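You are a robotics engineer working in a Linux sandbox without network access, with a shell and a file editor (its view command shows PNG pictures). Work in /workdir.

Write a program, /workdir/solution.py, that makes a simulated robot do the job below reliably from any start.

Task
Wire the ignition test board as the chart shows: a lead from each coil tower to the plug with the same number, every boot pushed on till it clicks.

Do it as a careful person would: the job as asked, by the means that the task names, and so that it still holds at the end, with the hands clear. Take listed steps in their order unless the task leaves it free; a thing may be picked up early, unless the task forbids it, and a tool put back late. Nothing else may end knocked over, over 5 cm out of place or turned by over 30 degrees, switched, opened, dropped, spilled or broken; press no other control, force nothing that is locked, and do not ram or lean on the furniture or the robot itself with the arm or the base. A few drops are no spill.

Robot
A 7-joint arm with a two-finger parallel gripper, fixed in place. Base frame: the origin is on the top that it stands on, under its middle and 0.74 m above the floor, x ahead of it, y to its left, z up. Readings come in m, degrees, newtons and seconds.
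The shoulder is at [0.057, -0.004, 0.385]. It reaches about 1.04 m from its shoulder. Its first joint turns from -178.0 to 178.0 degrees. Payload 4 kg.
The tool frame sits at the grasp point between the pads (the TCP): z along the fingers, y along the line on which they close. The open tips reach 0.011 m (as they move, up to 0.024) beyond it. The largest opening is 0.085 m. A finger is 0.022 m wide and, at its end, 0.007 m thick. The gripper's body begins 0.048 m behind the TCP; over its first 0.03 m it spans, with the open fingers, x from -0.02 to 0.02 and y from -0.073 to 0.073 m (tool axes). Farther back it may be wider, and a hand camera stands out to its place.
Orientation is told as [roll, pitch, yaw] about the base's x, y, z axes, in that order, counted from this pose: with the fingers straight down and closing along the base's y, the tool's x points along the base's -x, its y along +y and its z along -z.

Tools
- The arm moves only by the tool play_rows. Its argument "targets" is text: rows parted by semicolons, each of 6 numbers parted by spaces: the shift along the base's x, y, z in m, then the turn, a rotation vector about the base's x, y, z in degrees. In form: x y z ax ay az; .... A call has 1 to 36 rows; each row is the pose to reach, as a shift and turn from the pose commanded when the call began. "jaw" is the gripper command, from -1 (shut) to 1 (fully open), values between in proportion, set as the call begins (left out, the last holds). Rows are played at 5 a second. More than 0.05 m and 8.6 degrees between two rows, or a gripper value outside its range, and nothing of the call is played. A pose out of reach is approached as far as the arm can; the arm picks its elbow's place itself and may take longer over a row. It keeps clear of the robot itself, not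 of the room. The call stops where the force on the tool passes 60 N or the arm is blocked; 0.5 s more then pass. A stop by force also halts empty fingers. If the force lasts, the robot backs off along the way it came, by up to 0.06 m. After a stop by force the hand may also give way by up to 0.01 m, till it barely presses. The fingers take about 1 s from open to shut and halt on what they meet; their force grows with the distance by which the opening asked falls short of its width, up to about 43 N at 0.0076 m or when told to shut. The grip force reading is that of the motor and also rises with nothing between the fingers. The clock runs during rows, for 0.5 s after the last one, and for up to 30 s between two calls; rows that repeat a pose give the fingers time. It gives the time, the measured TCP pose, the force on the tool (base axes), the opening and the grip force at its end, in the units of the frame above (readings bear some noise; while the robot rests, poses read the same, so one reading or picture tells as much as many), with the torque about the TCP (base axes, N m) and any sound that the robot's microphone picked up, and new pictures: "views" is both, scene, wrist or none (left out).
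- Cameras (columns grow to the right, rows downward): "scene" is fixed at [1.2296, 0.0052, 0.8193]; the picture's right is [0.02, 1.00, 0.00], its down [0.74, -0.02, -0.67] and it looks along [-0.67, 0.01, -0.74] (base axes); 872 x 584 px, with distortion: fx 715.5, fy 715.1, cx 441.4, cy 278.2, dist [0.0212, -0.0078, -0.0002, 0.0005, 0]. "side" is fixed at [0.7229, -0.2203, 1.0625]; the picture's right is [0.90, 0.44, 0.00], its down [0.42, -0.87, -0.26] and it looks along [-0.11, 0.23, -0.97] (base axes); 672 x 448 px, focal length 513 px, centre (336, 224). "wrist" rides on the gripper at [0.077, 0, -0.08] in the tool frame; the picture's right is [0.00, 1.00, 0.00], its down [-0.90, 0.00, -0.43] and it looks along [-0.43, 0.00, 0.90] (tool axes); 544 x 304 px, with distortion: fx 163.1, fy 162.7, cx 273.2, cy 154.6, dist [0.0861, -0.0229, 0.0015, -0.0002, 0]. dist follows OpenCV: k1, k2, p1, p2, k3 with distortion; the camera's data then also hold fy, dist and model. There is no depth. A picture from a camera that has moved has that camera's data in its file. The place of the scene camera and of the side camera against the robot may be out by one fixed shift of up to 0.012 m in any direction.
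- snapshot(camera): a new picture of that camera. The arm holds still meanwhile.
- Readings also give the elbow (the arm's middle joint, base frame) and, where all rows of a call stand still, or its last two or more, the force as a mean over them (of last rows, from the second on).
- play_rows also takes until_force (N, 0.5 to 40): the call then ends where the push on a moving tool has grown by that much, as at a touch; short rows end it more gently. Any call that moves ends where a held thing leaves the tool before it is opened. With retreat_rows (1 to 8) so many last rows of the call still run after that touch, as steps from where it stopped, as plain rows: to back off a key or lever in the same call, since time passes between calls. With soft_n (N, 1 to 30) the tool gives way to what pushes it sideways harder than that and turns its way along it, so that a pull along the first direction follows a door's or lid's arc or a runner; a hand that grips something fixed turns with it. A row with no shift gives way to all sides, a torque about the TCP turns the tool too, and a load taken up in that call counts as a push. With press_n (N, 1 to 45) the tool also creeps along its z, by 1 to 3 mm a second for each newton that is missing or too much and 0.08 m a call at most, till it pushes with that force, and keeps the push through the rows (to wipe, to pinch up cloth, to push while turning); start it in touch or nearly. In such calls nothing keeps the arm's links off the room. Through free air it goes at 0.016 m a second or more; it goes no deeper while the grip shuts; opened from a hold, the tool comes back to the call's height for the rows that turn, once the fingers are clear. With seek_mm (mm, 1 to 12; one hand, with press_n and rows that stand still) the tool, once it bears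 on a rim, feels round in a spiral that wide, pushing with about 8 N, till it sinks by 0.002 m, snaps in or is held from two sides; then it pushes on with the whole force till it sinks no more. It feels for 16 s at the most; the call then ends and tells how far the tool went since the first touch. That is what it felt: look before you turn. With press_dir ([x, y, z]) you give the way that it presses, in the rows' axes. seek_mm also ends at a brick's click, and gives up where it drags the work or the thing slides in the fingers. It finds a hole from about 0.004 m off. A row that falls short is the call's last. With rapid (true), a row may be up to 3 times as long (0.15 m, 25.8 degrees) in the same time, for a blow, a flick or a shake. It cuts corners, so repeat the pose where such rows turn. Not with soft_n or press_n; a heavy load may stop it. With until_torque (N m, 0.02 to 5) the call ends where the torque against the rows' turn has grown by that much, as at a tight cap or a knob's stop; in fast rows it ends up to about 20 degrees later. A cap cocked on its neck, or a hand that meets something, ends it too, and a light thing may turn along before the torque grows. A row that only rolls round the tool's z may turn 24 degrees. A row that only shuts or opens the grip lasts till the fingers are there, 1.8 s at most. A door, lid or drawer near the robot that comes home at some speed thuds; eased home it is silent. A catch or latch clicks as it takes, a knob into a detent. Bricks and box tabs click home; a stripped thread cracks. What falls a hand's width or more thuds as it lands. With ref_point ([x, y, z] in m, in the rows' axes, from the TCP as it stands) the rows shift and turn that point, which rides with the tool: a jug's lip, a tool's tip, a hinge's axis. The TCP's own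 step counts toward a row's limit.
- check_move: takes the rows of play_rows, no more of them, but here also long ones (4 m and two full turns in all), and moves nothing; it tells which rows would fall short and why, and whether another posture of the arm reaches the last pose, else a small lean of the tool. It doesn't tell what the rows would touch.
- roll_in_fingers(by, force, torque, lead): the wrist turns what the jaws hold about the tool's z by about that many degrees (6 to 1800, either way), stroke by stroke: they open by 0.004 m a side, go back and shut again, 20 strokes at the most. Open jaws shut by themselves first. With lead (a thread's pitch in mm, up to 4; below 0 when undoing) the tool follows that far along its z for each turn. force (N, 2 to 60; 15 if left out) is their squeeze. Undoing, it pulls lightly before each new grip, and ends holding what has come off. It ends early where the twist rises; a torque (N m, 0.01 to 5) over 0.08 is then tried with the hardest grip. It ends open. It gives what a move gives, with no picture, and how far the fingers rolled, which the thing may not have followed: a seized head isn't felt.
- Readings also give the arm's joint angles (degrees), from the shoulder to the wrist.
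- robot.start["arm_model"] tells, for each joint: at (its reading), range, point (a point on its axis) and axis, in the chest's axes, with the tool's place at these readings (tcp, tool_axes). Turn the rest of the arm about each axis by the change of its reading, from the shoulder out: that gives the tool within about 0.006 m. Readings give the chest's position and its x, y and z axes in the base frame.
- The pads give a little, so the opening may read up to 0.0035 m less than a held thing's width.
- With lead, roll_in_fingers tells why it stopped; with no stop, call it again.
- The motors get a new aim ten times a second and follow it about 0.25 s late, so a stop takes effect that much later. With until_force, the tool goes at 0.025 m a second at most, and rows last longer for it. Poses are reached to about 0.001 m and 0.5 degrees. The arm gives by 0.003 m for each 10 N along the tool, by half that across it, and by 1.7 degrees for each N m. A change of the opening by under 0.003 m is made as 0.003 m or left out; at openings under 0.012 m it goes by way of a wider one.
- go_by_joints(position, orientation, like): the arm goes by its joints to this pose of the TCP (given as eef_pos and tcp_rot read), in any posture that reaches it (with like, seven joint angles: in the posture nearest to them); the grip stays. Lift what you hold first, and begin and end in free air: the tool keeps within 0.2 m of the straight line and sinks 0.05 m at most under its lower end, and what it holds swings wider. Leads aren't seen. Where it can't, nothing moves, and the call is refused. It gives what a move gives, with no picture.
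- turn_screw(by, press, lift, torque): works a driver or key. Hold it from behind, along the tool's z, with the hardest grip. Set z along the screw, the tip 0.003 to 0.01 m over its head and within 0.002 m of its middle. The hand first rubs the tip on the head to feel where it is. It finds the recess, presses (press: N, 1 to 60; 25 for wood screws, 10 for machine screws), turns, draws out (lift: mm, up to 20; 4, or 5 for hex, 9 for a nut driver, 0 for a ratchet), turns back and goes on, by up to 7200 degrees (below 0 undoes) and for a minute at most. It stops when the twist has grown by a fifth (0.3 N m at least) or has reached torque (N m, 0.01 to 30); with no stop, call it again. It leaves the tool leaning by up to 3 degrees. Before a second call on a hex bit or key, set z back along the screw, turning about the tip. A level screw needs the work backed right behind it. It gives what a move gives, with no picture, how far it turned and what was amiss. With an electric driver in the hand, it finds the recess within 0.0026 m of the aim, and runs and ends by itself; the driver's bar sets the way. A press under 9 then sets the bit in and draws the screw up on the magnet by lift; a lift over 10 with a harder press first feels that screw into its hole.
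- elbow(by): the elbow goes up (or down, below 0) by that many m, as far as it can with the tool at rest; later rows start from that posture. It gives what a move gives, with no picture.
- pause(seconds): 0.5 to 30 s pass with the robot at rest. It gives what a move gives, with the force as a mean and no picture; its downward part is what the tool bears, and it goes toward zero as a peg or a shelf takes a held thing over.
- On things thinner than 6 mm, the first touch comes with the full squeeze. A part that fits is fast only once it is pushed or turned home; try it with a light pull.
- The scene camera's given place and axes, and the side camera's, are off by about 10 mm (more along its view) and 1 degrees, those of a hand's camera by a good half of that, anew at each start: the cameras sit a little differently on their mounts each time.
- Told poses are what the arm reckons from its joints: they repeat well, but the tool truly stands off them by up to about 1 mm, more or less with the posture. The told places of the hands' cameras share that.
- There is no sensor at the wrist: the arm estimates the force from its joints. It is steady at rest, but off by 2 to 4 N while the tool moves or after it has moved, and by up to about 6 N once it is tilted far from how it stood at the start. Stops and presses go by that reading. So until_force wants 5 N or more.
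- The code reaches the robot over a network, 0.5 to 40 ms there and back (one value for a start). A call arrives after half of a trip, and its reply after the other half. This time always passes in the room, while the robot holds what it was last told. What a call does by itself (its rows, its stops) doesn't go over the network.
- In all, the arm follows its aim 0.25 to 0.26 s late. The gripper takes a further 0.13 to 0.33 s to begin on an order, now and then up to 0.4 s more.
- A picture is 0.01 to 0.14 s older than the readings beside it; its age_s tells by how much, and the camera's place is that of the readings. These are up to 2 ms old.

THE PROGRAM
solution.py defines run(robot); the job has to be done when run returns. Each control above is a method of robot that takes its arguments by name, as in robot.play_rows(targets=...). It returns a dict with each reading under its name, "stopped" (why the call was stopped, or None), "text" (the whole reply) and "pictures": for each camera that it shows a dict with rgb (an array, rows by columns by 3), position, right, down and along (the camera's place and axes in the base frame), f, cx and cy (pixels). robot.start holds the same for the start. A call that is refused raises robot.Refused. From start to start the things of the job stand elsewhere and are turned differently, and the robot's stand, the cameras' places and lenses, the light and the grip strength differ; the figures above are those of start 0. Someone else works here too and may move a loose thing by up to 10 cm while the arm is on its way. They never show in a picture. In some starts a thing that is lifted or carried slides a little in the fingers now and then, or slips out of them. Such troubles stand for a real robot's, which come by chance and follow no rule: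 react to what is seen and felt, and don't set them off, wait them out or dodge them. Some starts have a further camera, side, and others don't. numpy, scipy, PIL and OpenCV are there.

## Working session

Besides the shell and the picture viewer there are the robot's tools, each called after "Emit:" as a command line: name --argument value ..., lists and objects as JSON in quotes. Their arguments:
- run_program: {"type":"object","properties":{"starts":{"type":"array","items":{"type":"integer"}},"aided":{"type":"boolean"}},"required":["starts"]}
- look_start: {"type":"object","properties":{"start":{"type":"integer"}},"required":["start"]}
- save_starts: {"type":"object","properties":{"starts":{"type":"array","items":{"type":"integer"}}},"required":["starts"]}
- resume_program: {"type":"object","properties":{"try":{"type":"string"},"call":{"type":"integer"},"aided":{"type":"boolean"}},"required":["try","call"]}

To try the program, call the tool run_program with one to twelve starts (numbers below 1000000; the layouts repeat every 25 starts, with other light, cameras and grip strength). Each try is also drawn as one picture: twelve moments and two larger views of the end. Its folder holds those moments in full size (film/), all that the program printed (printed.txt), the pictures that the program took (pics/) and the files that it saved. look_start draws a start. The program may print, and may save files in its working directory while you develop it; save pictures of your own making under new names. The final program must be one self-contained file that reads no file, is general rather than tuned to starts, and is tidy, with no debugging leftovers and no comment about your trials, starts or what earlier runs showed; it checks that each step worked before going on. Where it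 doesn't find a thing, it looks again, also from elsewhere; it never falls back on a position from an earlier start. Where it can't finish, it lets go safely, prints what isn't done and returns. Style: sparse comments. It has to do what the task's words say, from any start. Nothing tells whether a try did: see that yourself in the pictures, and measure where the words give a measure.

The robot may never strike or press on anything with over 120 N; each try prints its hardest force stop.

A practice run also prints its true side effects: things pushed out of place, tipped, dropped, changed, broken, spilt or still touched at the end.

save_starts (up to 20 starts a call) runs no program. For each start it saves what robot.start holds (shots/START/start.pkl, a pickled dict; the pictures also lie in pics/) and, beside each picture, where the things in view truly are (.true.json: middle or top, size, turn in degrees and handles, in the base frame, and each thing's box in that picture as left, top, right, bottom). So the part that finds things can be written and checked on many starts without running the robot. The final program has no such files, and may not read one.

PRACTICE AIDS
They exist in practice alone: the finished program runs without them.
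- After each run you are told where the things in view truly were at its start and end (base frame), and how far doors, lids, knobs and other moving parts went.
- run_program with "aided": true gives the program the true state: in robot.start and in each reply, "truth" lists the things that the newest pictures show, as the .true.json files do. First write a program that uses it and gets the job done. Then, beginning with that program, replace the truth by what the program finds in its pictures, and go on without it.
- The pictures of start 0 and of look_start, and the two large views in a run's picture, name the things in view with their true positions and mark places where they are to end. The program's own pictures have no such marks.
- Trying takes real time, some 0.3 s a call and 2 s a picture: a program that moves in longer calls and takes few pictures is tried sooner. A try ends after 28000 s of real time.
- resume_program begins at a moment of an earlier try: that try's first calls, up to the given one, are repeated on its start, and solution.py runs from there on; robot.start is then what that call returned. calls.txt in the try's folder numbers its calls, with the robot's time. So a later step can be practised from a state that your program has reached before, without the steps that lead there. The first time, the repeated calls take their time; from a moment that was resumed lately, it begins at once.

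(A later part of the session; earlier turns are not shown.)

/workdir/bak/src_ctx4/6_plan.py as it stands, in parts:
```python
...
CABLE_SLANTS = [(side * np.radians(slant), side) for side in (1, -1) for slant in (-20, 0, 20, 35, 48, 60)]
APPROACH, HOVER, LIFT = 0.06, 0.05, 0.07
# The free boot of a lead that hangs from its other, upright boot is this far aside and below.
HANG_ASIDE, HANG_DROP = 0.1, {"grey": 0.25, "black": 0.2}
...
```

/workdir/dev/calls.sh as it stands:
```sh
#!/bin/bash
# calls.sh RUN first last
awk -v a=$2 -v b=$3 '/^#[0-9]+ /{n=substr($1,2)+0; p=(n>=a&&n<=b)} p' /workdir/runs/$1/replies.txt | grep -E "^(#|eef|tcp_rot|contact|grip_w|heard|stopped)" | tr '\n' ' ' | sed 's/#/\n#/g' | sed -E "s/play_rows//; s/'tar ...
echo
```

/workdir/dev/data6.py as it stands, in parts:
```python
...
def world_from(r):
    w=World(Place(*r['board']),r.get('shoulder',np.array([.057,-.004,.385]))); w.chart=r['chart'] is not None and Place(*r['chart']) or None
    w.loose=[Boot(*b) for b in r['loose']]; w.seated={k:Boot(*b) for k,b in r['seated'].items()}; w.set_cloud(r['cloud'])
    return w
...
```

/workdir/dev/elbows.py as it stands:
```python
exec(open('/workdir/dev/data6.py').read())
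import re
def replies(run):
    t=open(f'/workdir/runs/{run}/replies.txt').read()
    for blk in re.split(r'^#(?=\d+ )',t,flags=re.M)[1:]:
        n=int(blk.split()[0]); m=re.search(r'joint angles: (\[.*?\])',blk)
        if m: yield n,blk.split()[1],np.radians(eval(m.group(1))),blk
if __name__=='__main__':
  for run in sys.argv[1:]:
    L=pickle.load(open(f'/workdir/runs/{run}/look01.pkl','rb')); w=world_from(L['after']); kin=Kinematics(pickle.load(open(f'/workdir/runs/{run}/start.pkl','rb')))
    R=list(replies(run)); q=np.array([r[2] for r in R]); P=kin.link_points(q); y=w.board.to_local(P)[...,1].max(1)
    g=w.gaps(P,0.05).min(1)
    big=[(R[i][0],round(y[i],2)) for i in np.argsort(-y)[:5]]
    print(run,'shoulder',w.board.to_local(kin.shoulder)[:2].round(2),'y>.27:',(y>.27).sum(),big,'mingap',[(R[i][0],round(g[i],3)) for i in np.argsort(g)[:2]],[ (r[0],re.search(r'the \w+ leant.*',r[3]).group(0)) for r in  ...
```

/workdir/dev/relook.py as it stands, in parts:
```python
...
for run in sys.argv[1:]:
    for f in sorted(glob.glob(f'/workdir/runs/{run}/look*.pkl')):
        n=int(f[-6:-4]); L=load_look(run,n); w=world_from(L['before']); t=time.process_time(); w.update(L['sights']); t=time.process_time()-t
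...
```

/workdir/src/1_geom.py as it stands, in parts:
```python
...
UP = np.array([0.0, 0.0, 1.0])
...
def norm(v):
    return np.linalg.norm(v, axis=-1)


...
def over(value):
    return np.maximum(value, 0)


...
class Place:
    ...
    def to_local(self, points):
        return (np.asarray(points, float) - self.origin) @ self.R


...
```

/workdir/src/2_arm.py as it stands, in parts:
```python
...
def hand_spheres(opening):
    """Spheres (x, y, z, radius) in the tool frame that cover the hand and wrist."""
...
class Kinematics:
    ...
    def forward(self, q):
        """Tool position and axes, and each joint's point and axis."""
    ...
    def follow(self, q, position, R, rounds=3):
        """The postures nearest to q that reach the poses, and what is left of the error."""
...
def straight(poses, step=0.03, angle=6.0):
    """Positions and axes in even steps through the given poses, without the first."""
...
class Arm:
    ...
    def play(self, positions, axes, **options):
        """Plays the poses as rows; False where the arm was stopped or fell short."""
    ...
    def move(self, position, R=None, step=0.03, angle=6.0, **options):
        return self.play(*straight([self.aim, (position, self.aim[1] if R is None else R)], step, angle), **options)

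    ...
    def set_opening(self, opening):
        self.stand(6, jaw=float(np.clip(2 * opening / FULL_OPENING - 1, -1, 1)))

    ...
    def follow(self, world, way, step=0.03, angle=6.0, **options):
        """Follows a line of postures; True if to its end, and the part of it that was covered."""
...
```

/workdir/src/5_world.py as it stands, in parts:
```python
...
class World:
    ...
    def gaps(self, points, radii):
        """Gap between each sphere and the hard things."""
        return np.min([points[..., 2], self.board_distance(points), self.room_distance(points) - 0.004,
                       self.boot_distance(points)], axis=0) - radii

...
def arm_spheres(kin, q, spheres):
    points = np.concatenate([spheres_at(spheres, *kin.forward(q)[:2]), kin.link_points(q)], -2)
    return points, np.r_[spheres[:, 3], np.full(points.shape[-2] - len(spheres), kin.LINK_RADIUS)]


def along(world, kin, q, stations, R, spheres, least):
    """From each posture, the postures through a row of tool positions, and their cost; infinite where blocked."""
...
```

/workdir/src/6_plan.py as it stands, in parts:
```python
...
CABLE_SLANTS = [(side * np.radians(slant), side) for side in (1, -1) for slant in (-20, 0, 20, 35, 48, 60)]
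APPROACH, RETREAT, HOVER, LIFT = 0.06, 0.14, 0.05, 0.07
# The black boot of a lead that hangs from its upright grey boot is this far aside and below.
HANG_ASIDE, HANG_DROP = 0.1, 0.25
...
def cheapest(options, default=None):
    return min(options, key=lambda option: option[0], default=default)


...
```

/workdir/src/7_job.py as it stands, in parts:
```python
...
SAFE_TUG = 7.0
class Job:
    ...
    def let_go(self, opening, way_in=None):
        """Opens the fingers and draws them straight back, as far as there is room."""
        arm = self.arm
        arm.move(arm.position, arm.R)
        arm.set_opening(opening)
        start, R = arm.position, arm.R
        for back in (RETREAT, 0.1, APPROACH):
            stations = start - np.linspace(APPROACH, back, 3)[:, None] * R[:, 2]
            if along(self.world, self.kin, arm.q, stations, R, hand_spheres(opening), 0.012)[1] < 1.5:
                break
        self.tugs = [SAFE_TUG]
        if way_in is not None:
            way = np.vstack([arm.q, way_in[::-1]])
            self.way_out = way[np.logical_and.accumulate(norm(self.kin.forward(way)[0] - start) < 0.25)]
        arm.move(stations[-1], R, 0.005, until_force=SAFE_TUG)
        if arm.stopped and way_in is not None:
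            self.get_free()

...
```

```bash
cd /workdir && sed -n 48,166p src/6_plan.py
```

```text
    def spheres(self):
        line = self.mouth - np.arange(0.008, BOOT_LENGTH[self.kind], 0.012)[:, None] * self.axis
        return np.vstack([hand_spheres(2 * BOOT_RADIUS[self.kind]),
                          np.column_stack([line, np.full(len(line), BOOT_RADIUS[self.kind])])])

    def upright(self, mouth, yaw):
        """The tool poses that hold the boot upright with its mouth at a point."""
        R = frame(-UP, heading(yaw)) @ frame(self.axis, np.array([0.0, 1.0, 0.0])).T
        return mouth - R @ self.mouth, R

    def hanging(self, R):
        """The side on which the rest of the lead hangs from the upright boot."""
        return level(level(R @ self.bend) + 0.27 * level(R[..., 2]))

    def flopping(self, R):
        """How far the hand is rolled, above all against the cable's bend, so that the lead may fall across it."""
        sag = -(R @ self.bend)[..., 2]
        return over(-sag - 0.2) + 0.3 * over(sag - 0.35)

    def setting_down(self, R, spot):
        """The tool position at which the hanging lead's free boot stands on a spot."""
        return spot - HANG_ASIDE * self.hanging(R) + (HANG_DROP - 0.03) * UP - R @ self.mouth

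    def winding(self, position, R, anchor):
        """How far the hand is on the side of the boot to which the cable runs to its fixed end."""
        axis, z = R @ self.axis, R[..., 2]
        outward, halfway = unit(dot(z, axis)[..., None] * axis - z), unit(axis - UP)
        side = outward - 2 * dot(outward, halfway)[..., None] * halfway
        return over(dot(side, level(anchor - position)) - 0.15)


def reaching(world, kin, position, R, shifts):
    """For each pose its best postures after some shifts, and its worst strain over them."""
    q, strain = kin.postures(position, R)
    q, strain = q[np.arange(len(q)), strain.argmin(1)], np.where(np.isfinite(strain.min(1)), 0, np.inf)
    postures = []
    for shift in shifts:
        moved, error = kin.follow(q, position + shift, R, 6)
        clear = world.link_room(kin, moved) > 0.035
        strain = np.maximum(strain, np.where(clear & (error < 0.001), kin.strain(moved), np.inf))
        postures.append(moved)
    return postures, strain


def crowding(world, spheres, position, R, shifts, least):
    """The cost of the hand's nearness to other things, over a few shifts of each pose."""
    points = np.stack([spheres_at(spheres, position + shift, R) for shift in shifts], 1)
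    gap = world.gaps(points, spheres[:, 3])
    body = gap[..., spheres[:, 2] < -0.015].min((1, 2))
    cost = np.where(gap.min((1, 2)) > least, 100 * over(0.013 - body), np.inf)
    cost += 30 * over(world.poking(points, spheres[:, 3]) + 0.002).sum(1)
    return cost + 10 * brushing(points, spheres[:, 3], world.cable, 0.004).sum(1)


def insertions(world, kin, grip, seat):
    """The ways to push a held boot onto its seat: their costs, turns about the vertical and hovering postures."""
    yaws = np.radians(np.arange(0, 360, 12))
    position, R = grip.upright(seat, yaws)
    shifts = [-back * R[..., 2] for back in (0, 0.025, APPROACH)] + [0.02 * UP, HOVER * UP]
    cost = crowding(world, hand_spheres(2 * BOOT_RADIUS[grip.kind] + 0.01), position, R, shifts, 0.001)
    free = np.isfinite(cost)
    postures, strain = reaching(world, kin, position[free], R[free], [HOVER * UP, shifts[2][free], -0.005 * UP])
    good = np.isfinite(strain)
    return (cost[free] + 0.15 * cost[free] ** 2 + strain)[good], yaws[free][good], postures[0][good]


def find_grasps(world, kin, centres, axes, radius, slants):
    """The grasps of a round part at some places and slants: each with its cost, and the place and slant it uses."""
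    rolls = np.radians(np.arange(0, 360, 12))
    place, shape, roll = grid(range(len(centres)), range(len(slants)), range(len(rolls))).T
    slant, side = np.array(slants)[shape].T
    R = hand_axes(axes[place], apply(frame(axes, UP + 1e-3 * world.back)[place], heading(rolls[roll])), slant, side)
    openings = 2 * radius + np.array([0.016, 0.009])
    shut, opened = hand_spheres(2 * radius), [hand_spheres(opening) for opening in openings]
    tips = np.vstack([s[s[:, 2] > 0.015] for s in (shut, opened[0])])
    depth = np.full(len(R), 0.014)
    for _ in range(5):
        position = centres[place] - depth[:, None] * R[..., 2]
        depth += over(0.0012 - world.gaps(spheres_at(tips, position, R), tips[:, 3]).min(1))
    bite = (tip_reach(2 * radius) - depth) * np.cos(slant) + PAD_HALF_WIDTH * np.abs(np.sin(slant))
    bite -= 0.0048 if radius > CABLE_RADIUS else 0
    keep = np.flatnonzero((bite > 0) & (R[:, 2, 2] < 0.1))
    position, R = (centres[place] - depth[:, None] * R[..., 2])[keep], R[keep]
    costs = []
    for opening, spheres in zip(openings, opened):
        cost = crowding(world, spheres, position, R, [-back * R[..., 2] for back in (0, 0.02, APPROACH)], 0.0005)
        fingers = np.vstack([s[s[:, 2] > -0.015] for s in (spheres, shut)])
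        caught = brushing(spheres_at(fingers, position, R), fingers[:, 3], world.cable, 0.001)
        costs.append(cost + 90 * caught + 70 * (openings[0] - opening))
    cost = np.min(costs, axis=0) + 350 * over(0.0045 - bite[keep])
    cost += 0.3 * crowding(world, shut, position, R, [share * LIFT * UP for share in (0, 0.5, 1)], 0.0005)
    free = np.flatnonzero(np.isfinite(cost))
    (approach, lifted, _), strain = reaching(world, kin, position[free], R[free],
                                             [-APPROACH * R[free][..., 2], LIFT * UP, 0 * UP])
    opening = openings[np.argmin(costs, axis=0)]
    return [(cost[i] + strain[k], Grasp(position[i], R[i], opening[i], approach[k], lifted[k]), place[keep[i]], shape[keep[i]])
            for k, i in enumerate(free) if np.isfinite(strain[k])]


def landings(world, seat):
    """Open spots on the robot's side for the free boot of a lead that is fixed at this seat, and their costs."""
    angle, length = grid(np.radians(np.arange(0, 360, 10)), np.arange(0.2, 0.31, 0.02)).T
    spots = seat * [1, 1, 0] + length[:, None] * heading(angle)
    body = spots[:, None] - np.array([0.02, 0.07])[:, None] * heading(angle)[:, None]
    cost = 0.6 * world.ground_cost(body).sum(1) + 120 * (length - 0.25) ** 2
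    cost += 25 * over(0.14 - (spots - world.board.origin) @ world.near)
    cost += 25 * brushing(body[:, 1:] + np.array([0.08, 0.14, 0.2])[:, None] * UP, 0.03, world.arches, 0.02)
    best = np.argsort(cost)[:min(40, np.isfinite(cost).sum())]
    return spots[best], cost[best]


def landing_costs(world, kin, grip, yaws, seat, spots, costs):
    """For each turn of the hand and each spot, the cost of leaving the free boot there."""
    R, toward = grip.upright(seat, yaws)[1], level(spots - seat)
    agrees = grip.hanging(R) @ toward.T
    low = grip.setting_down(R[:, None], spots)
    hand = low[..., None, :] - np.array([-0.015, 0.02, 0.07])[:, None] * R[:, None, None, :, 2]
    costs = costs + 100 * over(world.poking(hand, np.array([0.03, 0.04, 0.06])))
    wrist = low - kin.hand * R[:, None, :, 2] - kin.shoulder
```

```bash
cd /workdir && ls runs | tail -30 && cat dev/chartgap.py && cat dev/load.py && dev/calls.sh 031_start69 170 182
```

```text
029_start303
029_start404
029_start505
029_start606
029_start708
029_start809
029_start910
030_start1011
030_start201
030_start27
030_start31
030_start32
030_start39
030_start40
030_start41
030_start42
030_start43
030_start910
031_start25
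031_start26
031_start27
031_start32
031_start33
031_start35
031_start37
031_start52
031_start56
031_start57
031_start66
031_start69
exec(open('/workdir/dev/elbows.py').read().split("if __name__")[0])
run=sys.argv[1]; L=pickle.load(open(f'/workdir/runs/{run}/look01.pkl','rb')); w=world_from(L['after']); kin=Kinematics(pickle.load(open(f'/workdir/runs/{run}/start.pkl','rb')))
print('est',w.chart.to_base([0,CHART_DEPTH/2,0]).round(3),np.degrees(w.chart.yaw).round(1))
out=[]
for n,name,q,blk in replies(run):
    o=float(re.search(r'grip_width: ([\d.]+)',blk)[1]); pts,rad=arm_spheres(kin,q,hand_spheres(o)); p=w.chart.to_local(pts)
    face=p[...,2]*np.sin(CHART_LEAN)-p[...,1]*np.cos(CHART_LEAN); g=np.maximum(face,box_distance(p,(-CHART_HALF_WIDTH,CHART_HALF_WIDTH,0,CHART_DEPTH,CHART_HEIGHT)))-rad
    i=g.argmin(); out.append((g[i],n,name[:4],p[i].round(2),rad[i],re.search(r'contact_force: (.*)',blk)[1]))
for o in sorted(out,key=lambda o:o[0])[:int(sys.argv[2]) if len(sys.argv)>2 else 8]: print('%.3f'%o[0],*o[1:])
import glob, pickle, json, time, sys, os
for f in sorted(glob.glob('/workdir/src/*.py')): exec(compile(open(f).read(), f, 'exec'))
sys.path.insert(0,'/workdir/dev'); from mont import mont
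np.set_printoptions(precision=3,suppress=True,linewidth=170)

#170  {13} [0.4469,0.1593,0.1434] [0.5,-37.9,-90.5] F[0.4,-0.1,-0.6] w0.0149 
#171  {1,'views': 'both'} [0.4467,0.1594,0.1437] [0.5,-37.9,-90.5] F[0.6,-0.3,-0.4] w0.0149 
#172  {1} [0.4473,0.1576,0.138] [-0.1,-35.9,-90.1] F[-0.7,1.0,-0.3] w0.0149 
#173  {5,uf12} [0.4481,0.1561,0.1182] [-0.4,-35.3,-89.9] F[0.1,1.3,0.4] w0.0219 
#174  {3,seek} [0.4485,0.1573,0.0971] [0.5,-44.4,-90.9] F[1.5,1.4,0.8] w0.0224 stopped in row 3: it sank and bears again,or is hel
#175  {4} [0.4485,0.1602,0.0965] [0.2,-50.9,-90.1] F[2.6,-2.1,-2.2] w0.0224 
#176  {7,uf25} [0.4486,0.1604,0.0895] [0.0,-51.2,-90.4] F[1.3,0.2,1.6] w0.0224 heard: snap stopped in row 7: the force on the tool
#177  {1} [0.4486,0.1604,0.0895] [0.0,-51.2,-90.4] F[1.2,0.6,1.9] w0.0224 
#178  {6,'jaw': -0.22352941176470587} [0.4486,0.1604,0.0895] [0.0,-51.2,-90.4] F[1.1,0.5,1.6] w0.0332 
#179  {12,uf7.0} [0.449,0.208,0.1269] [0.0,-51.1,-90.4] F[0.0,0.3,0.5] w0.0332 
#180  {7,uf7.0} [0.3279,0.1767,0.329] [-22.1,-32.0,-83.2] F[0.9,1.1,1.1] w0.0332 
#181  {6,'jaw': 1.0} [0.3277,0.1765,0.3292] [-22.0,-31.7,-83.4] F[0.1,1.3,0.5] w0.0853 
#182 snapshot {'camera': 'wrist'} 
```

```bash
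cd /workdir && cat dev/elbows.py | head -30 && sed -n 1,12p runs/031_start69/replies.txt | cut -c1-300 && grep -n "def world_from" -A12 dev/*.py | head -30
```

```text
exec(open('/workdir/dev/data6.py').read())
import re
def replies(run):
    t=open(f'/workdir/runs/{run}/replies.txt').read()
    for blk in re.split(r'^#(?=\d+ )',t,flags=re.M)[1:]:
        n=int(blk.split()[0]); m=re.search(r'joint angles: (\[.*?\])',blk)
        if m: yield n,blk.split()[1],np.radians(eval(m.group(1))),blk
if __name__=='__main__':
  for run in sys.argv[1:]:
    L=pickle.load(open(f'/workdir/runs/{run}/look01.pkl','rb')); w=world_from(L['after']); kin=Kinematics(pickle.load(open(f'/workdir/runs/{run}/start.pkl','rb')))
    R=list(replies(run)); q=np.array([r[2] for r in R]); P=kin.link_points(q); y=w.board.to_local(P)[...,1].max(1)
    g=w.gaps(P,0.05).min(1)
    big=[(R[i][0],round(y[i],2)) for i in np.argsort(-y)[:5]]
    print(run,'shoulder',w.board.to_local(kin.shoulder)[:2].round(2),'y>.27:',(y>.27).sum(),big,'mingap',[(R[i][0],round(g[i],3)) for i in np.argsort(g)[:2]],[ (r[0],re.search(r'the \w+ leant.*',r[3]).group(0)) for r in R if 'leant' in r[3]])
#1 play_rows {'targets': 3, 'jaw': 1.0}
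clock: 1.3
eef_pos: [0.5516, 0.0768, 0.3707]
tcp_rot: [0.0, -0.1, 0.0]
contact_force: [-1.2, 0.1, -0.6]
ft_torque: [0.01, -0.17, -0.04]
grip_width: 0.0853
grasp_force: 0.0
joint angles: [-23.1, 40.1, -61.9, 75.8, 34.9, 83.8, 143.8]
elbow: [0.3021, -0.113, 0.71]
joints allow a turn about the tool's z of: [360.0, -50.0]
chest position: [-0.0001, 0.0, 0.3848]
dev/data6.py:41:def world_from(r):
dev/data6.py-42-    w=World(Place(*r['board']),r.get('shoulder',np.array([.057,-.004,.385]))); w.chart=r['chart'] is not None and Place(*r['chart']) or None
dev/data6.py-43-    w.loose=[Boot(*b) for b in r['loose']]; w.seated={k:Boot(*b) for k,b in r['seated'].items()}; w.set_cloud(r['cloud'])
dev/data6.py-44-    return w
dev/data6.py-45-def load_look(run,n):
dev/data6.py-46-    L=pickle.load(open(f'/workdir/runs/{run}/look{n:02d}.pkl','rb')); b=Place(*L['after']['board'])
dev/data6.py-47-    L['sights']=[Sight(p,L['error'],b) for p in L['pics']]; L['board']=b
dev/data6.py-48-    L['kin']=Kinematics(pickle.load(open(f'/workdir/runs/{run}/start.pkl','rb')))
dev/data6.py-49-    t={}
dev/data6.py-50-    for p in L['pics']:
dev/data6.py-51-        for x in p.get('truth') or []: t[(x['name'],tuple(np.round(x['centre'],2)))]=x
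dev/data6.py-52-    L['truth']=list(t.values())
dev/data6.py-53-    return L
```

```bash
cd /workdir && python3 - <<'E'
import re
p='src/6_plan.py'; s=open(p).read()
s=s.replace("APPROACH, RETREAT, HOVER, LIFT = 0.06, 0.14, 0.05, 0.07\n","APPROACH, HOVER, LIFT = 0.06, 0.05, 0.07\n")
new='''def retreat(world, kin, q, position, R, opening):
    """The two legs that draw an opened hand back: far where that is easy, and upward where there is no room behind."""
    spheres, options = hand_spheres(opening), []
    for back, rise in ((0.14, 0), (0.1, 0), (APPROACH, 0), (0.045, 0.04), (0.03, 0.06)):
        first = position - min(back, APPROACH) * R[:, 2]
        stations = np.linspace(first, position - back * R[:, 2] + rise * UP, 3)
        postures, cost = along(world, kin, q, stations, R, spheres, -1)
        points, radii = arm_spheres(kin, postures, spheres)
        gap = world.gaps(points, radii)[:, points[0] @ R[:, 2] < first @ R[:, 2]].min()
        if back <= APPROACH:
            options.append((30 * rise + 300 * over(0.012 - gap) + min(cost, 8), stations[::2]))
        elif cost < 1.5 and gap > 0.012:
            return stations[::2]
    return cheapest(options)[1]


def find_grasps('''
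s=s.replace("def find_grasps(",new,1)
open(p,'w').write(s)
E
cat > dev/retreats.py <<'E'
exec(open('/workdir/dev/elbows.py').read().split("if __name__")[0])
from collections import Counter
tot=Counter()
for run in sys.argv[1:]:
    kin=Kinematics(pickle.load(open(f'/workdir/runs/{run}/start.pkl','rb')))
    looks=[pickle.load(open(f,'rb')) for f in sorted(glob.glob(f'/workdir/runs/{run}/look*.pkl'))]
    looks=[(L['call'],L['after']) for L in looks]
    R=list(replies(run))
    for a,b in zip(R,R[1:]):
        if "'jaw'" in a[3].split('\n')[0] and "'until_force': 7.0" in b[3].split('\n')[0] and "'jaw': 1.0" not in a[3].split('\n')[0]:
            w=world_from([L for c,L in looks if c<a[0]][-1]); q=a[2]; P,A=kin.forward(q)[:2]
            o=float(re.search(r'grip_width: ([\d.]+)',a[3])[1])
            st=retreat(w,kin,q,P,A,o); d=st[1]-P
            back=np.linalg.lstsq(np.c_[-A[:,2],UP],d,rcond=None)[0].round(3)
            old=norm(kin.forward(b[2])[0]-P).round(2)
            tot[(old,tuple(back+0.0))]+=1
            if back[1]>0.01: 
                g=lambda s: w.gaps(*arm_spheres(kin,kin.follow(q,s,A,8)[0],hand_spheres(o))).min().round(3)
                print(run,a[0],'old',old,'new',back,'at',w.board.to_local(P).round(2),'gap old',g(P-0.06*A[:,2]),'new',g(st[0]),g(st[1]))
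for k,v in sorted(tot.items()): print(k[0],np.array(k[1]),v)
E
python3 dev/retreats.py $(cd runs; ls -d 031_* 030_*)
```

```text
030_start39 118 old 0.14 new [0.03 0.06] at [ 0.1  -0.13  0.09] gap old 0.041 new 0.025 0.07
030_start40 120 old 0.14 new [0.03 0.06] at [ 0.1  -0.13  0.1 ] gap old 0.046 new 0.03 0.078
030_start41 395 old 0.06 new [0.03 0.06] at [-0.04  0.04  0.09] gap old 0.004 new 0.009 0.041
030_start43 169 old 0.06 new [0.045 0.04 ] at [-0.02  0.05  0.1 ] gap old 0.005 new 0.015 0.015
031_start25 156 old 0.06 new [0.03 0.06] at [-0.01  0.04  0.1 ] gap old -0.002 new 0.004 0.031
031_start27 695 old 0.06 new [0.03 0.06] at [ 0.04 -0.13  0.1 ] gap old 0.039 new 0.028 0.059
031_start32 579 old 0.06 new [0.045 0.04 ] at [0.13 0.03 0.05] gap old 0.006 new 0.01 0.022
031_start56 495 old 0.06 new [0.045 0.04 ] at [-0.05  0.04  0.1 ] gap old 0.015 new 0.015 0.033
031_start56 556 old 0.06 new [0.045 0.04 ] at [ 0.04 -0.14  0.08] gap old 0.024 new 0.019 0.041
031_start57 881 old 0.06 new [0.03 0.06] at [ 0.04 -0.14  0.09] gap old 0.01 new 0.014 0.049
031_start69 178 old 0.06 new [0.03 0.06] at [-0.02  0.04  0.09] gap old -0.025 new -0.019 0.009
0.05 [0.06 0.  ] 1
0.06 [0.03 0.06] 5
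0.06 [0.045 0.04 ] 4
0.06 [0.06 0.  ] 23
0.1 [0.1 0. ] 19
0.14 [0.03 0.06] 2
0.14 [0.14 0.  ] 200
```

```bash
cd /workdir && python3 - <<'E'
p='src/6_plan.py'; s=open(p).read()
s=s.replace("+ min(cost, 8), stations[::2]))","+ 5 * np.isinf(cost), stations[::2]))")
open(p,'w').write(s)
p='src/7_job.py'; s=open(p).read()
old=s[s.index('        """Opens the fingers and draws them straight back'):s.index("        if arm.stopped and way_in is not None:")]
new='''        """Opens the fingers and draws them back; a hand that is caught goes out the way it came in."""
        arm = self.arm
        arm.move(arm.position, arm.R)
        arm.set_opening(opening)
        start, R = arm.position, arm.R
        self.tugs = [SAFE_TUG]
        if way_in is not None:
            way = np.vstack([arm.q, way_in[::-1]])
            self.way_out = way[np.logical_and.accumulate(norm(self.kin.forward(way)[0] - start) < 0.25)]
        legs = [(position, R) for position in retreat(self.world, self.kin, arm.q, start, R, opening)]
        arm.play(*straight([arm.aim, *legs], 0.005), until_force=SAFE_TUG)
'''
s=s.replace(old,new)
open(p,'w').write(s)
E
python3 dev/retreats.py $(cd runs; ls -d 031_* 030_*); awk 'length>120{print FILENAME": "FNR": "length}' src/*.py
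```

```text
030_start43 169 old 0.06 new [0.045 0.04 ] at [-0.02  0.05  0.1 ] gap old 0.005 new 0.015 0.015
031_start25 156 old 0.06 new [0.03 0.06] at [-0.01  0.04  0.1 ] gap old -0.002 new 0.004 0.031
031_start56 495 old 0.06 new [0.045 0.04 ] at [-0.05  0.04  0.1 ] gap old 0.015 new 0.015 0.033
031_start56 556 old 0.06 new [0.045 0.04 ] at [ 0.04 -0.14  0.08] gap old 0.024 new 0.019 0.041
031_start57 881 old 0.06 new [0.03 0.06] at [ 0.04 -0.14  0.09] gap old 0.01 new 0.014 0.049
031_start69 178 old 0.06 new [0.03 0.06] at [-0.02  0.04  0.09] gap old -0.025 new -0.019 0.009
0.05 [0.06 0.  ] 1
0.06 [0.03 0.06] 3
0.06 [0.045 0.04 ] 3
0.06 [0.06 0.  ] 26
0.1 [0.1 0. ] 19
0.14 [0.06 0.  ] 2
0.14 [0.14 0.  ] 200
src/4_leads.py: 153: 126
src/5_world.py: 104: 121
src/5_world.py: 228: 121
src/6_plan.py: 159: 127
src/6_plan.py: 218: 122
src/6_plan.py: 278: 123
src/6_plan.py: 292: 123
src/6_plan.py: 312: 121
src/6_plan.py: 401: 132
src/7_job.py: 53: 123
src/7_job.py: 330: 123
```

```bash
cd /workdir && cat src/1_geom.py src/3_board.py
```

```text
"""Wires the ignition test board: grey boots on the coil towers, black boots on the plugs."""
import copy
import itertools
from collections import namedtuple

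import cv2
import numpy as np
from scipy import ndimage
from scipy.optimize import least_squares, minimize
from scipy.spatial import cKDTree
from scipy.spatial.transform import Rotation

UP = np.array([0.0, 0.0, 1.0])
TOOL_DOWN = np.diag([-1.0, 1.0, -1.0])

# Board frame: origin on the bench under the coil's middle, x along the rail, y toward the chart.
TOWERS = np.array([[x, y, 0.078] for y in (0.0285, -0.0285) for x in (-0.03, 0.03)])
PLUGS = np.array([[x, -0.1186, 0.079] for x in (-0.105, -0.035, 0.035, 0.105)])
BRASS = np.vstack([TOWERS, [0.1241, -0.002, 0.0235]])
PLATE = (-0.17, 0.17, -0.167, 0.073, 0.007)
RAIL = (-0.1336, 0.1336, -0.152, -0.1025, 0.03)
COIL = (-0.073, 0.073, -0.052, 0.052, 0.05)
COIL_EARS = (-0.087, 0.087, -0.014, 0.014, 0.042)
BLOCK = (0.104, 0.144, -0.0215, 0.018, 0.0195)
STRAP = (0.118, 0.13, -0.1025, -0.0215, 0.01)
CHART_HALF_WIDTH, CHART_DEPTH, CHART_HEIGHT, CHART_LEAN = 0.21, 0.193, 0.265, np.radians(27)


class Unfinished(Exception):
    """The job cannot be carried on."""


def unit(v):
    v = np.asarray(v, float)
    return v / np.maximum(np.linalg.norm(v, axis=-1, keepdims=True), 1e-12)


def dot(a, b):
    return np.sum(a * b, axis=-1)


def norm(v):
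    return np.linalg.norm(v, axis=-1)


def level(v):
    return unit(v * [1, 1, 0])


def over(value):
    return np.maximum(value, 0)


def ramp(value, low, high):
    return np.clip((value - low) / (high - low), 0, 1)


def turn(rotvec):
    rotvec = np.asarray(rotvec, float)
    return Rotation.from_rotvec(rotvec.reshape(-1, 3)).as_matrix().reshape(rotvec.shape + (3,))


def rotvec_of(R):
    return Rotation.from_matrix(R.reshape(-1, 3, 3)).as_rotvec().reshape(R.shape[:-1])


def transposed(R):
    return np.swapaxes(R, -1, -2)


def apply(R, v):
    return (R @ np.asarray(v, float)[..., None])[..., 0]


def frame(z, x):
    z, x = np.broadcast_arrays(unit(z), x)
    x = unit(x - z * dot(z, x)[..., None])
    return np.stack([x, np.cross(z, x), z], axis=-1)


def heading(angle):
    angle = np.asarray(angle, float)
    return np.stack([np.cos(angle), np.sin(angle), np.zeros_like(angle)], axis=-1)


def grid(*axes):
    return np.stack(np.meshgrid(*axes, indexing="ij"), axis=-1).reshape(-1, len(axes))


def sample(image, uv):
    """Bilinear values of an image at any array of pixel positions."""
    flat = np.asarray(uv, np.float32).reshape(-1, 2)
    padded = np.pad(flat, ((0, -len(flat) % 1024 or 1024), (0, 0))).reshape(-1, 1024, 2)
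    out = cv2.remap(image, padded, None, cv2.INTER_LINEAR, borderMode=cv2.BORDER_REPLICATE)
    return out.reshape((-1,) + image.shape[2:])[:len(flat)].reshape(uv.shape[:-1] + image.shape[2:])


class Place:
    """A frame on the bench top."""

    def __init__(self, x, y, yaw):
        self.pose = np.array([x, y, yaw], float)
        self.origin = np.array([x, y, 0.0])
        self.yaw = yaw
        self.R = turn(UP * yaw)

    def to_base(self, points):
        return np.asarray(points, float) @ self.R.T + self.origin

    def to_local(self, points):
        return (np.asarray(points, float) - self.origin) @ self.R


class View:
    """A picture with its camera, optionally corrected for the camera's mounting error."""

    def __init__(self, picture, error=np.zeros(6)):
        self.picture = picture
        self.rgb = picture["rgb"]
        told = frame(picture["along"], np.asarray(picture["right"], float))
        self.position = picture["position"] + told @ error[:3]
        self.R = told @ turn(error[3:])
        self.focal = np.array([picture["f"], picture.get("fy", picture["f"])])
        self.centre = np.array([picture["cx"], picture["cy"]])
        self.dist = np.asarray(picture.get("dist", np.zeros(5)), float)
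        self.size = np.array(self.rgb.shape[1::-1])

    def project(self, points):
        """Pixel positions, and whether each lies in the picture."""
        local = (points - self.position) @ self.R
        depth = np.maximum(local[..., 2], 1e-3)
        x, y = local[..., 0] / depth, local[..., 1] / depth
        r2 = x * x + y * y
        ahead = (local[..., 2] > 0.02) & (r2 < 3.2)
        r2 = np.minimum(r2, 3.2)
        k1, k2, p1, p2, k3 = self.dist
        gain = 1 + r2 * (k1 + r2 * (k2 + r2 * k3))
        u = x * gain + 2 * p1 * x * y + p2 * (r2 + 2 * x * x)
        v = y * gain + 2 * p2 * x * y + p1 * (r2 + 2 * y * y)
        uv = np.clip(np.stack([u, v], axis=-1) * self.focal + self.centre, -5000, 5000)
        return uv, ahead & np.all((uv > 1) & (uv < self.size - 2), axis=-1)

    def sees(self, points):
        return self.project(points)

    def rays(self, uv):
        K = np.array([[self.focal[0], 0, self.centre[0]], [0, self.focal[1], self.centre[1]], [0, 0, 1]])
        flat = np.asarray(uv, float).reshape(-1, 1, 2)
        xy = cv2.undistortPointsIter(flat, K, self.dist, None, None, (3, 30, 1e-6)).reshape(-1, 2)
        return np.column_stack([xy, np.ones(len(xy))]) @ self.R.T

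    def on_level(self, uv, z):
        rays = self.rays(uv)
        return self.position + rays * (z - self.position[2]) / np.minimum(rays[:, 2:], -1e-3)

    def log_colour(self, blur):
        return np.log(cv2.GaussianBlur(self.rgb.astype(np.float32), (0, 0), blur) + 10)
def board_pattern():
    """Points on the board's top faces and the bench around it, with their rough colours."""
    parts = [((-0.2, 0.2, -0.19, 0.09, 0.0), (175, 165, 140)), (PLATE, (55, 80, 105)), (STRAP, (175, 95, 55)),
             (BLOCK, (175, 95, 55)), (RAIL, (160, 160, 160)), (COIL, (45, 45, 45))]
    xy = grid(np.arange(-0.196, 0.2, 0.008), np.arange(-0.188, 0.09, 0.008))
    z, colour = np.zeros(len(xy)), np.zeros((len(xy), 3))
    for (x0, x1, y0, y1, top), rgb in parts:
        inside = (xy[:, 0] > x0) & (xy[:, 0] < x1) & (xy[:, 1] > y0) & (xy[:, 1] < y1)
        z[inside], colour[inside] = top, rgb
    return np.column_stack([xy, z]), np.log(colour + 10)


def chart_pattern():
    """Points on the chart's face, from the middle of its foot, with their rough colours."""
    parts = [((-0.19, 0.135, 0.262, 0.288), 110), ((-0.162, 0.169, 0.045, 0.083), 140),
             ((-0.164, 0.171, 0.019, 0.032), 135), ((0.095, 0.175, 0.16, 0.22), 145),
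             ((-0.082, 0.084, 0.133, 0.245), 55)]
    xv = grid(np.arange(-0.2, 0.201, 0.008), np.arange(0.006, 0.295, 0.008))
    shade = np.full(len(xv), 190.0)
    for (x0, x1, v0, v1), grey in parts:
        shade[(xv[:, 0] > x0) & (xv[:, 0] < x1) & (xv[:, 1] > v0) & (xv[:, 1] < v1)] = grey
    for x in (-0.126, -0.042, 0.042, 0.126):
        shade[norm(xv - [x, 0.066]) < 0.01] = 60
    points = np.column_stack([xv[:, 0], xv[:, 1] * np.sin(CHART_LEAN), xv[:, 1] * np.cos(CHART_LEAN)])
    return points, np.log(np.tile(shade[:, None], 3) + 10)


def likeness(view, image, points, colours):
    """Correlation of the expected with the seen colours, for one set of points or a stack of sets."""
    uv, seen = view.sees(points)
    weight = seen[..., None].astype(np.float32)
    count = np.maximum(weight.sum(-2, keepdims=True), 1)

    def centred(values):
        values = values - 0.6 * values.mean(-1, keepdims=True)
        return (values - (values * weight).sum(-2, keepdims=True) / count) * weight

    a, b = centred(sample(image, uv)), centred(colours)
    match = (a * b).sum((-1, -2)) / np.sqrt((a * a).sum((-1, -2)) * (b * b).sum((-1, -2)) + 1e-9)
    return match * np.sqrt(seen.mean(-1))


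def placed(poses, points):
    return points @ transposed(turn(poses[:, 2:] * UP)) + (poses * [1, 1, 0])[:, None]


def polish(score, start, steps):
    steps = np.asarray(steps, float)
    simplex = np.vstack([np.zeros(len(steps)), np.eye(len(steps))])
    best = minimize(lambda x: -score(start + x * steps), simplex[0], method="Nelder-Mead",
                    options={"initial_simplex": simplex, "xatol": 0.03, "fatol": 1e-4})
    return start + best.x * steps, -best.fun


def best_place(views, pattern, poses):
    """The pose on the bench, out of the given ones and then refined, at which a pattern fits the pictures best."""
    points, colours = pattern
    coarse = [v.log_colour(0.005 * v.focal[0] + 1) for v in views]
    fine = [v.log_colour(1.5) for v in views]

    def score(poses, images, every):
        where = placed(poses, points[::every])
        return np.mean([likeness(v, i, where, colours[::every]) for v, i in zip(views, images)], axis=0)

    scores = np.concatenate([score(part, coarse, 5) for part in np.array_split(poses, len(poses) // 500 + 1)])
    fits = [polish(lambda p: score(p[None], fine, 1)[0], poses[i], (0.01, 0.01, 0.05))
            for i in np.argsort(-scores)[:4]]
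    pose, quality = max(fits, key=lambda fit: fit[1])
    return Place(*pose), quality


def find_board(view):
    """The board's rough place in one picture, searched about the copper-coloured patches."""
    red, green, blue = cv2.split(view.log_colour(1.5))
    copper = cv2.GaussianBlur(red - green + 0.3 * (green - blue), (0, 0), 0.004 * view.focal[0])
    rows, columns = np.nonzero(copper == cv2.dilate(copper, np.ones((15, 15))))
    spots = view.on_level(np.column_stack([columns, rows]), BLOCK[4])
    order = [i for i in np.argsort(-copper[rows, columns]) if norm(spots[i]) < 1.0][:12]
    if not order:
        return None
    yaws = np.radians(np.arange(0, 360, 4))
    middles = (spots[order][:, None] - apply(turn(yaws[:, None] * UP), BRASS[4])).reshape(-1, 3)
    board, quality = best_place([view], board_pattern(), np.column_stack([middles[:, :2], np.tile(yaws, len(order))]))
    return board if quality > 0.3 else None


def find_chart(views, board):
    near = grid(np.arange(-0.24, 0.25, 0.02), np.arange(0.04, 0.33, 0.02), np.radians(np.arange(-40, 41, 8)))
    poses = np.column_stack([board.to_base(near * [1, 1, 0])[:, :2], near[:, 2] + board.yaw])
    return best_place(views, chart_pattern(), poses)


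def brass_spots(view):
    red, green, blue = cv2.split(view.log_colour(0.6))
    yellow = np.minimum(red, green + 0.3) - blue - 2 * np.maximum(red - green - 0.4, 0)
    yellow *= np.exp(0.5 * (green - 5))
    smooth = cv2.GaussianBlur(yellow, (0, 0), 1.3)
    contrast = smooth - cv2.medianBlur(cv2.GaussianBlur(yellow, (0, 0), 5), 5)
    peaks = (contrast == cv2.dilate(contrast, np.ones((11, 11)))) & (contrast > 0.08)
    peaks[:8] = peaks[-8:] = peaks[:, :8] = peaks[:, -8:] = False
    offsets = np.arange(-7, 8)
    spots = []
    for row, column in zip(*np.nonzero(peaks)):
        patch = yellow[row - 7:row + 8, column - 7:column + 8]
        floor = np.median(patch)
        rise = smooth[row, column] - floor
        weight = np.clip(patch - floor - 0.4 * rise, 0, 0.35 * rise)
        total = weight.sum()
        if total > 0 and weight[1:-1, 1:-1].sum() > 0.95 * total:
            spots.append([column + weight.sum(0) @ offsets / total, row + weight.sum(1) @ offsets / total])
    return np.array(spots).reshape(-1, 2)


def calibrate(pictures, board):
    """Solves the hand camera's mounting error and the board's place together, from the brass tips."""
    points, colours = board_pattern()
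    images = [View(p).log_colour(2.0) for p in pictures]
    spread = np.array([0.006, 0.006, 0.012, 0.012, 0.012, 0.012])

    def score(x):
        where = Place(*x[3:]).to_base(points[::2])
        error = np.r_[x[:3], 0, 0, 0]
        return np.mean([likeness(View(p, error), i, where, colours[::2]) for p, i in zip(pictures, images)])

    x, _ = polish(score, np.r_[0, 0, 0, board.pose], (0.006, 0.006, 0.01, 0.01, 0.01, 0.03))
    x = np.r_[x[:3], 0, 0, 0, x[3:]]
    spots = [brass_spots(View(p)) for p in pictures]

    def expected(x):
        where = Place(*x[6:]).to_base(BRASS)
        return np.array([View(p, x[:6]).project(where)[0] for p in pictures])

    for reach in (12, 5, 2):
        uv = expected(x)
        seen = np.full_like(uv, np.inf)
        for i, found in enumerate(spots):
            if len(found):
                seen[i] = found[norm(uv[i][:, None] - found).argmin(1)]
        used = norm(seen - uv) < reach
        if used.sum() < 15 or used[:, 4].sum() < 2:
            return None
        fit = least_squares(lambda x: np.r_[(expected(x) - seen)[used].ravel() / 0.3, x[:6] / spread], x,
                            loss="soft_l1", x_scale=0.01)
        x = fit.x
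    return (x[:6], Place(*x[6:])) if np.median(np.abs(fit.fun)) < 1.5 else None


DIGITS = {1: [[(-4, 6), (0, 9), (0, -9)], [(-5, -9), (5, -9)]],
          2: [[(-5, 5), (-3, 8), (0, 9), (4, 7), (4, 3), (-5, -7), (-5, -9), (5, -9)]],
          3: [[(-5, 6), (0, 9), (4, 7), (4, 3), (-1, 0), (5, -3), (4, -7), (0, -9), (-5, -6)]],
          4: [[(3, -9), (3, 9), (-6, -4), (7, -4)]]}


def read_numbers(views, board, middles, light):
    """The numbers 1 to 4 that are printed at four places on the board, and the margin of that reading."""
    size = 0.00095 if light else 0.0008
    templates = {}
    for digit, strokes in DIGITS.items():
        canvas = np.zeros((52, 40), np.uint8)
        cv2.polylines(canvas, [np.int32(np.array(s) * [2, -2] + [20, 26]) for s in strokes], False, 255, 6)
        templates[digit] = cv2.GaussianBlur(canvas.astype(np.float32), (0, 0), 2.5)
    down, right = np.mgrid[-32:32, -26:26] * size / 2
    patch = np.stack([right, -down, 0 * down], axis=-1)
    scores = np.zeros((4, 5))
    for view in views:
        grey = view.log_colour(0.3).mean(2) * (1 if light else -1)
        for i, middle in enumerate(middles):
            uv, seen = view.project(board.to_base(middle + patch))
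            if seen.all():
                for digit, template in templates.items():
                    match = cv2.matchTemplate(sample(grey, uv), template, cv2.TM_CCOEFF_NORMED).max()
                    scores[i, digit] += max(match, 0) ** 3
    ranked = sorted(itertools.permutations(DIGITS), key=lambda order: -scores[range(4), order].sum())
    return ranked[0], scores[range(4), ranked[0]].sum() - scores[range(4), ranked[1]].sum()
```

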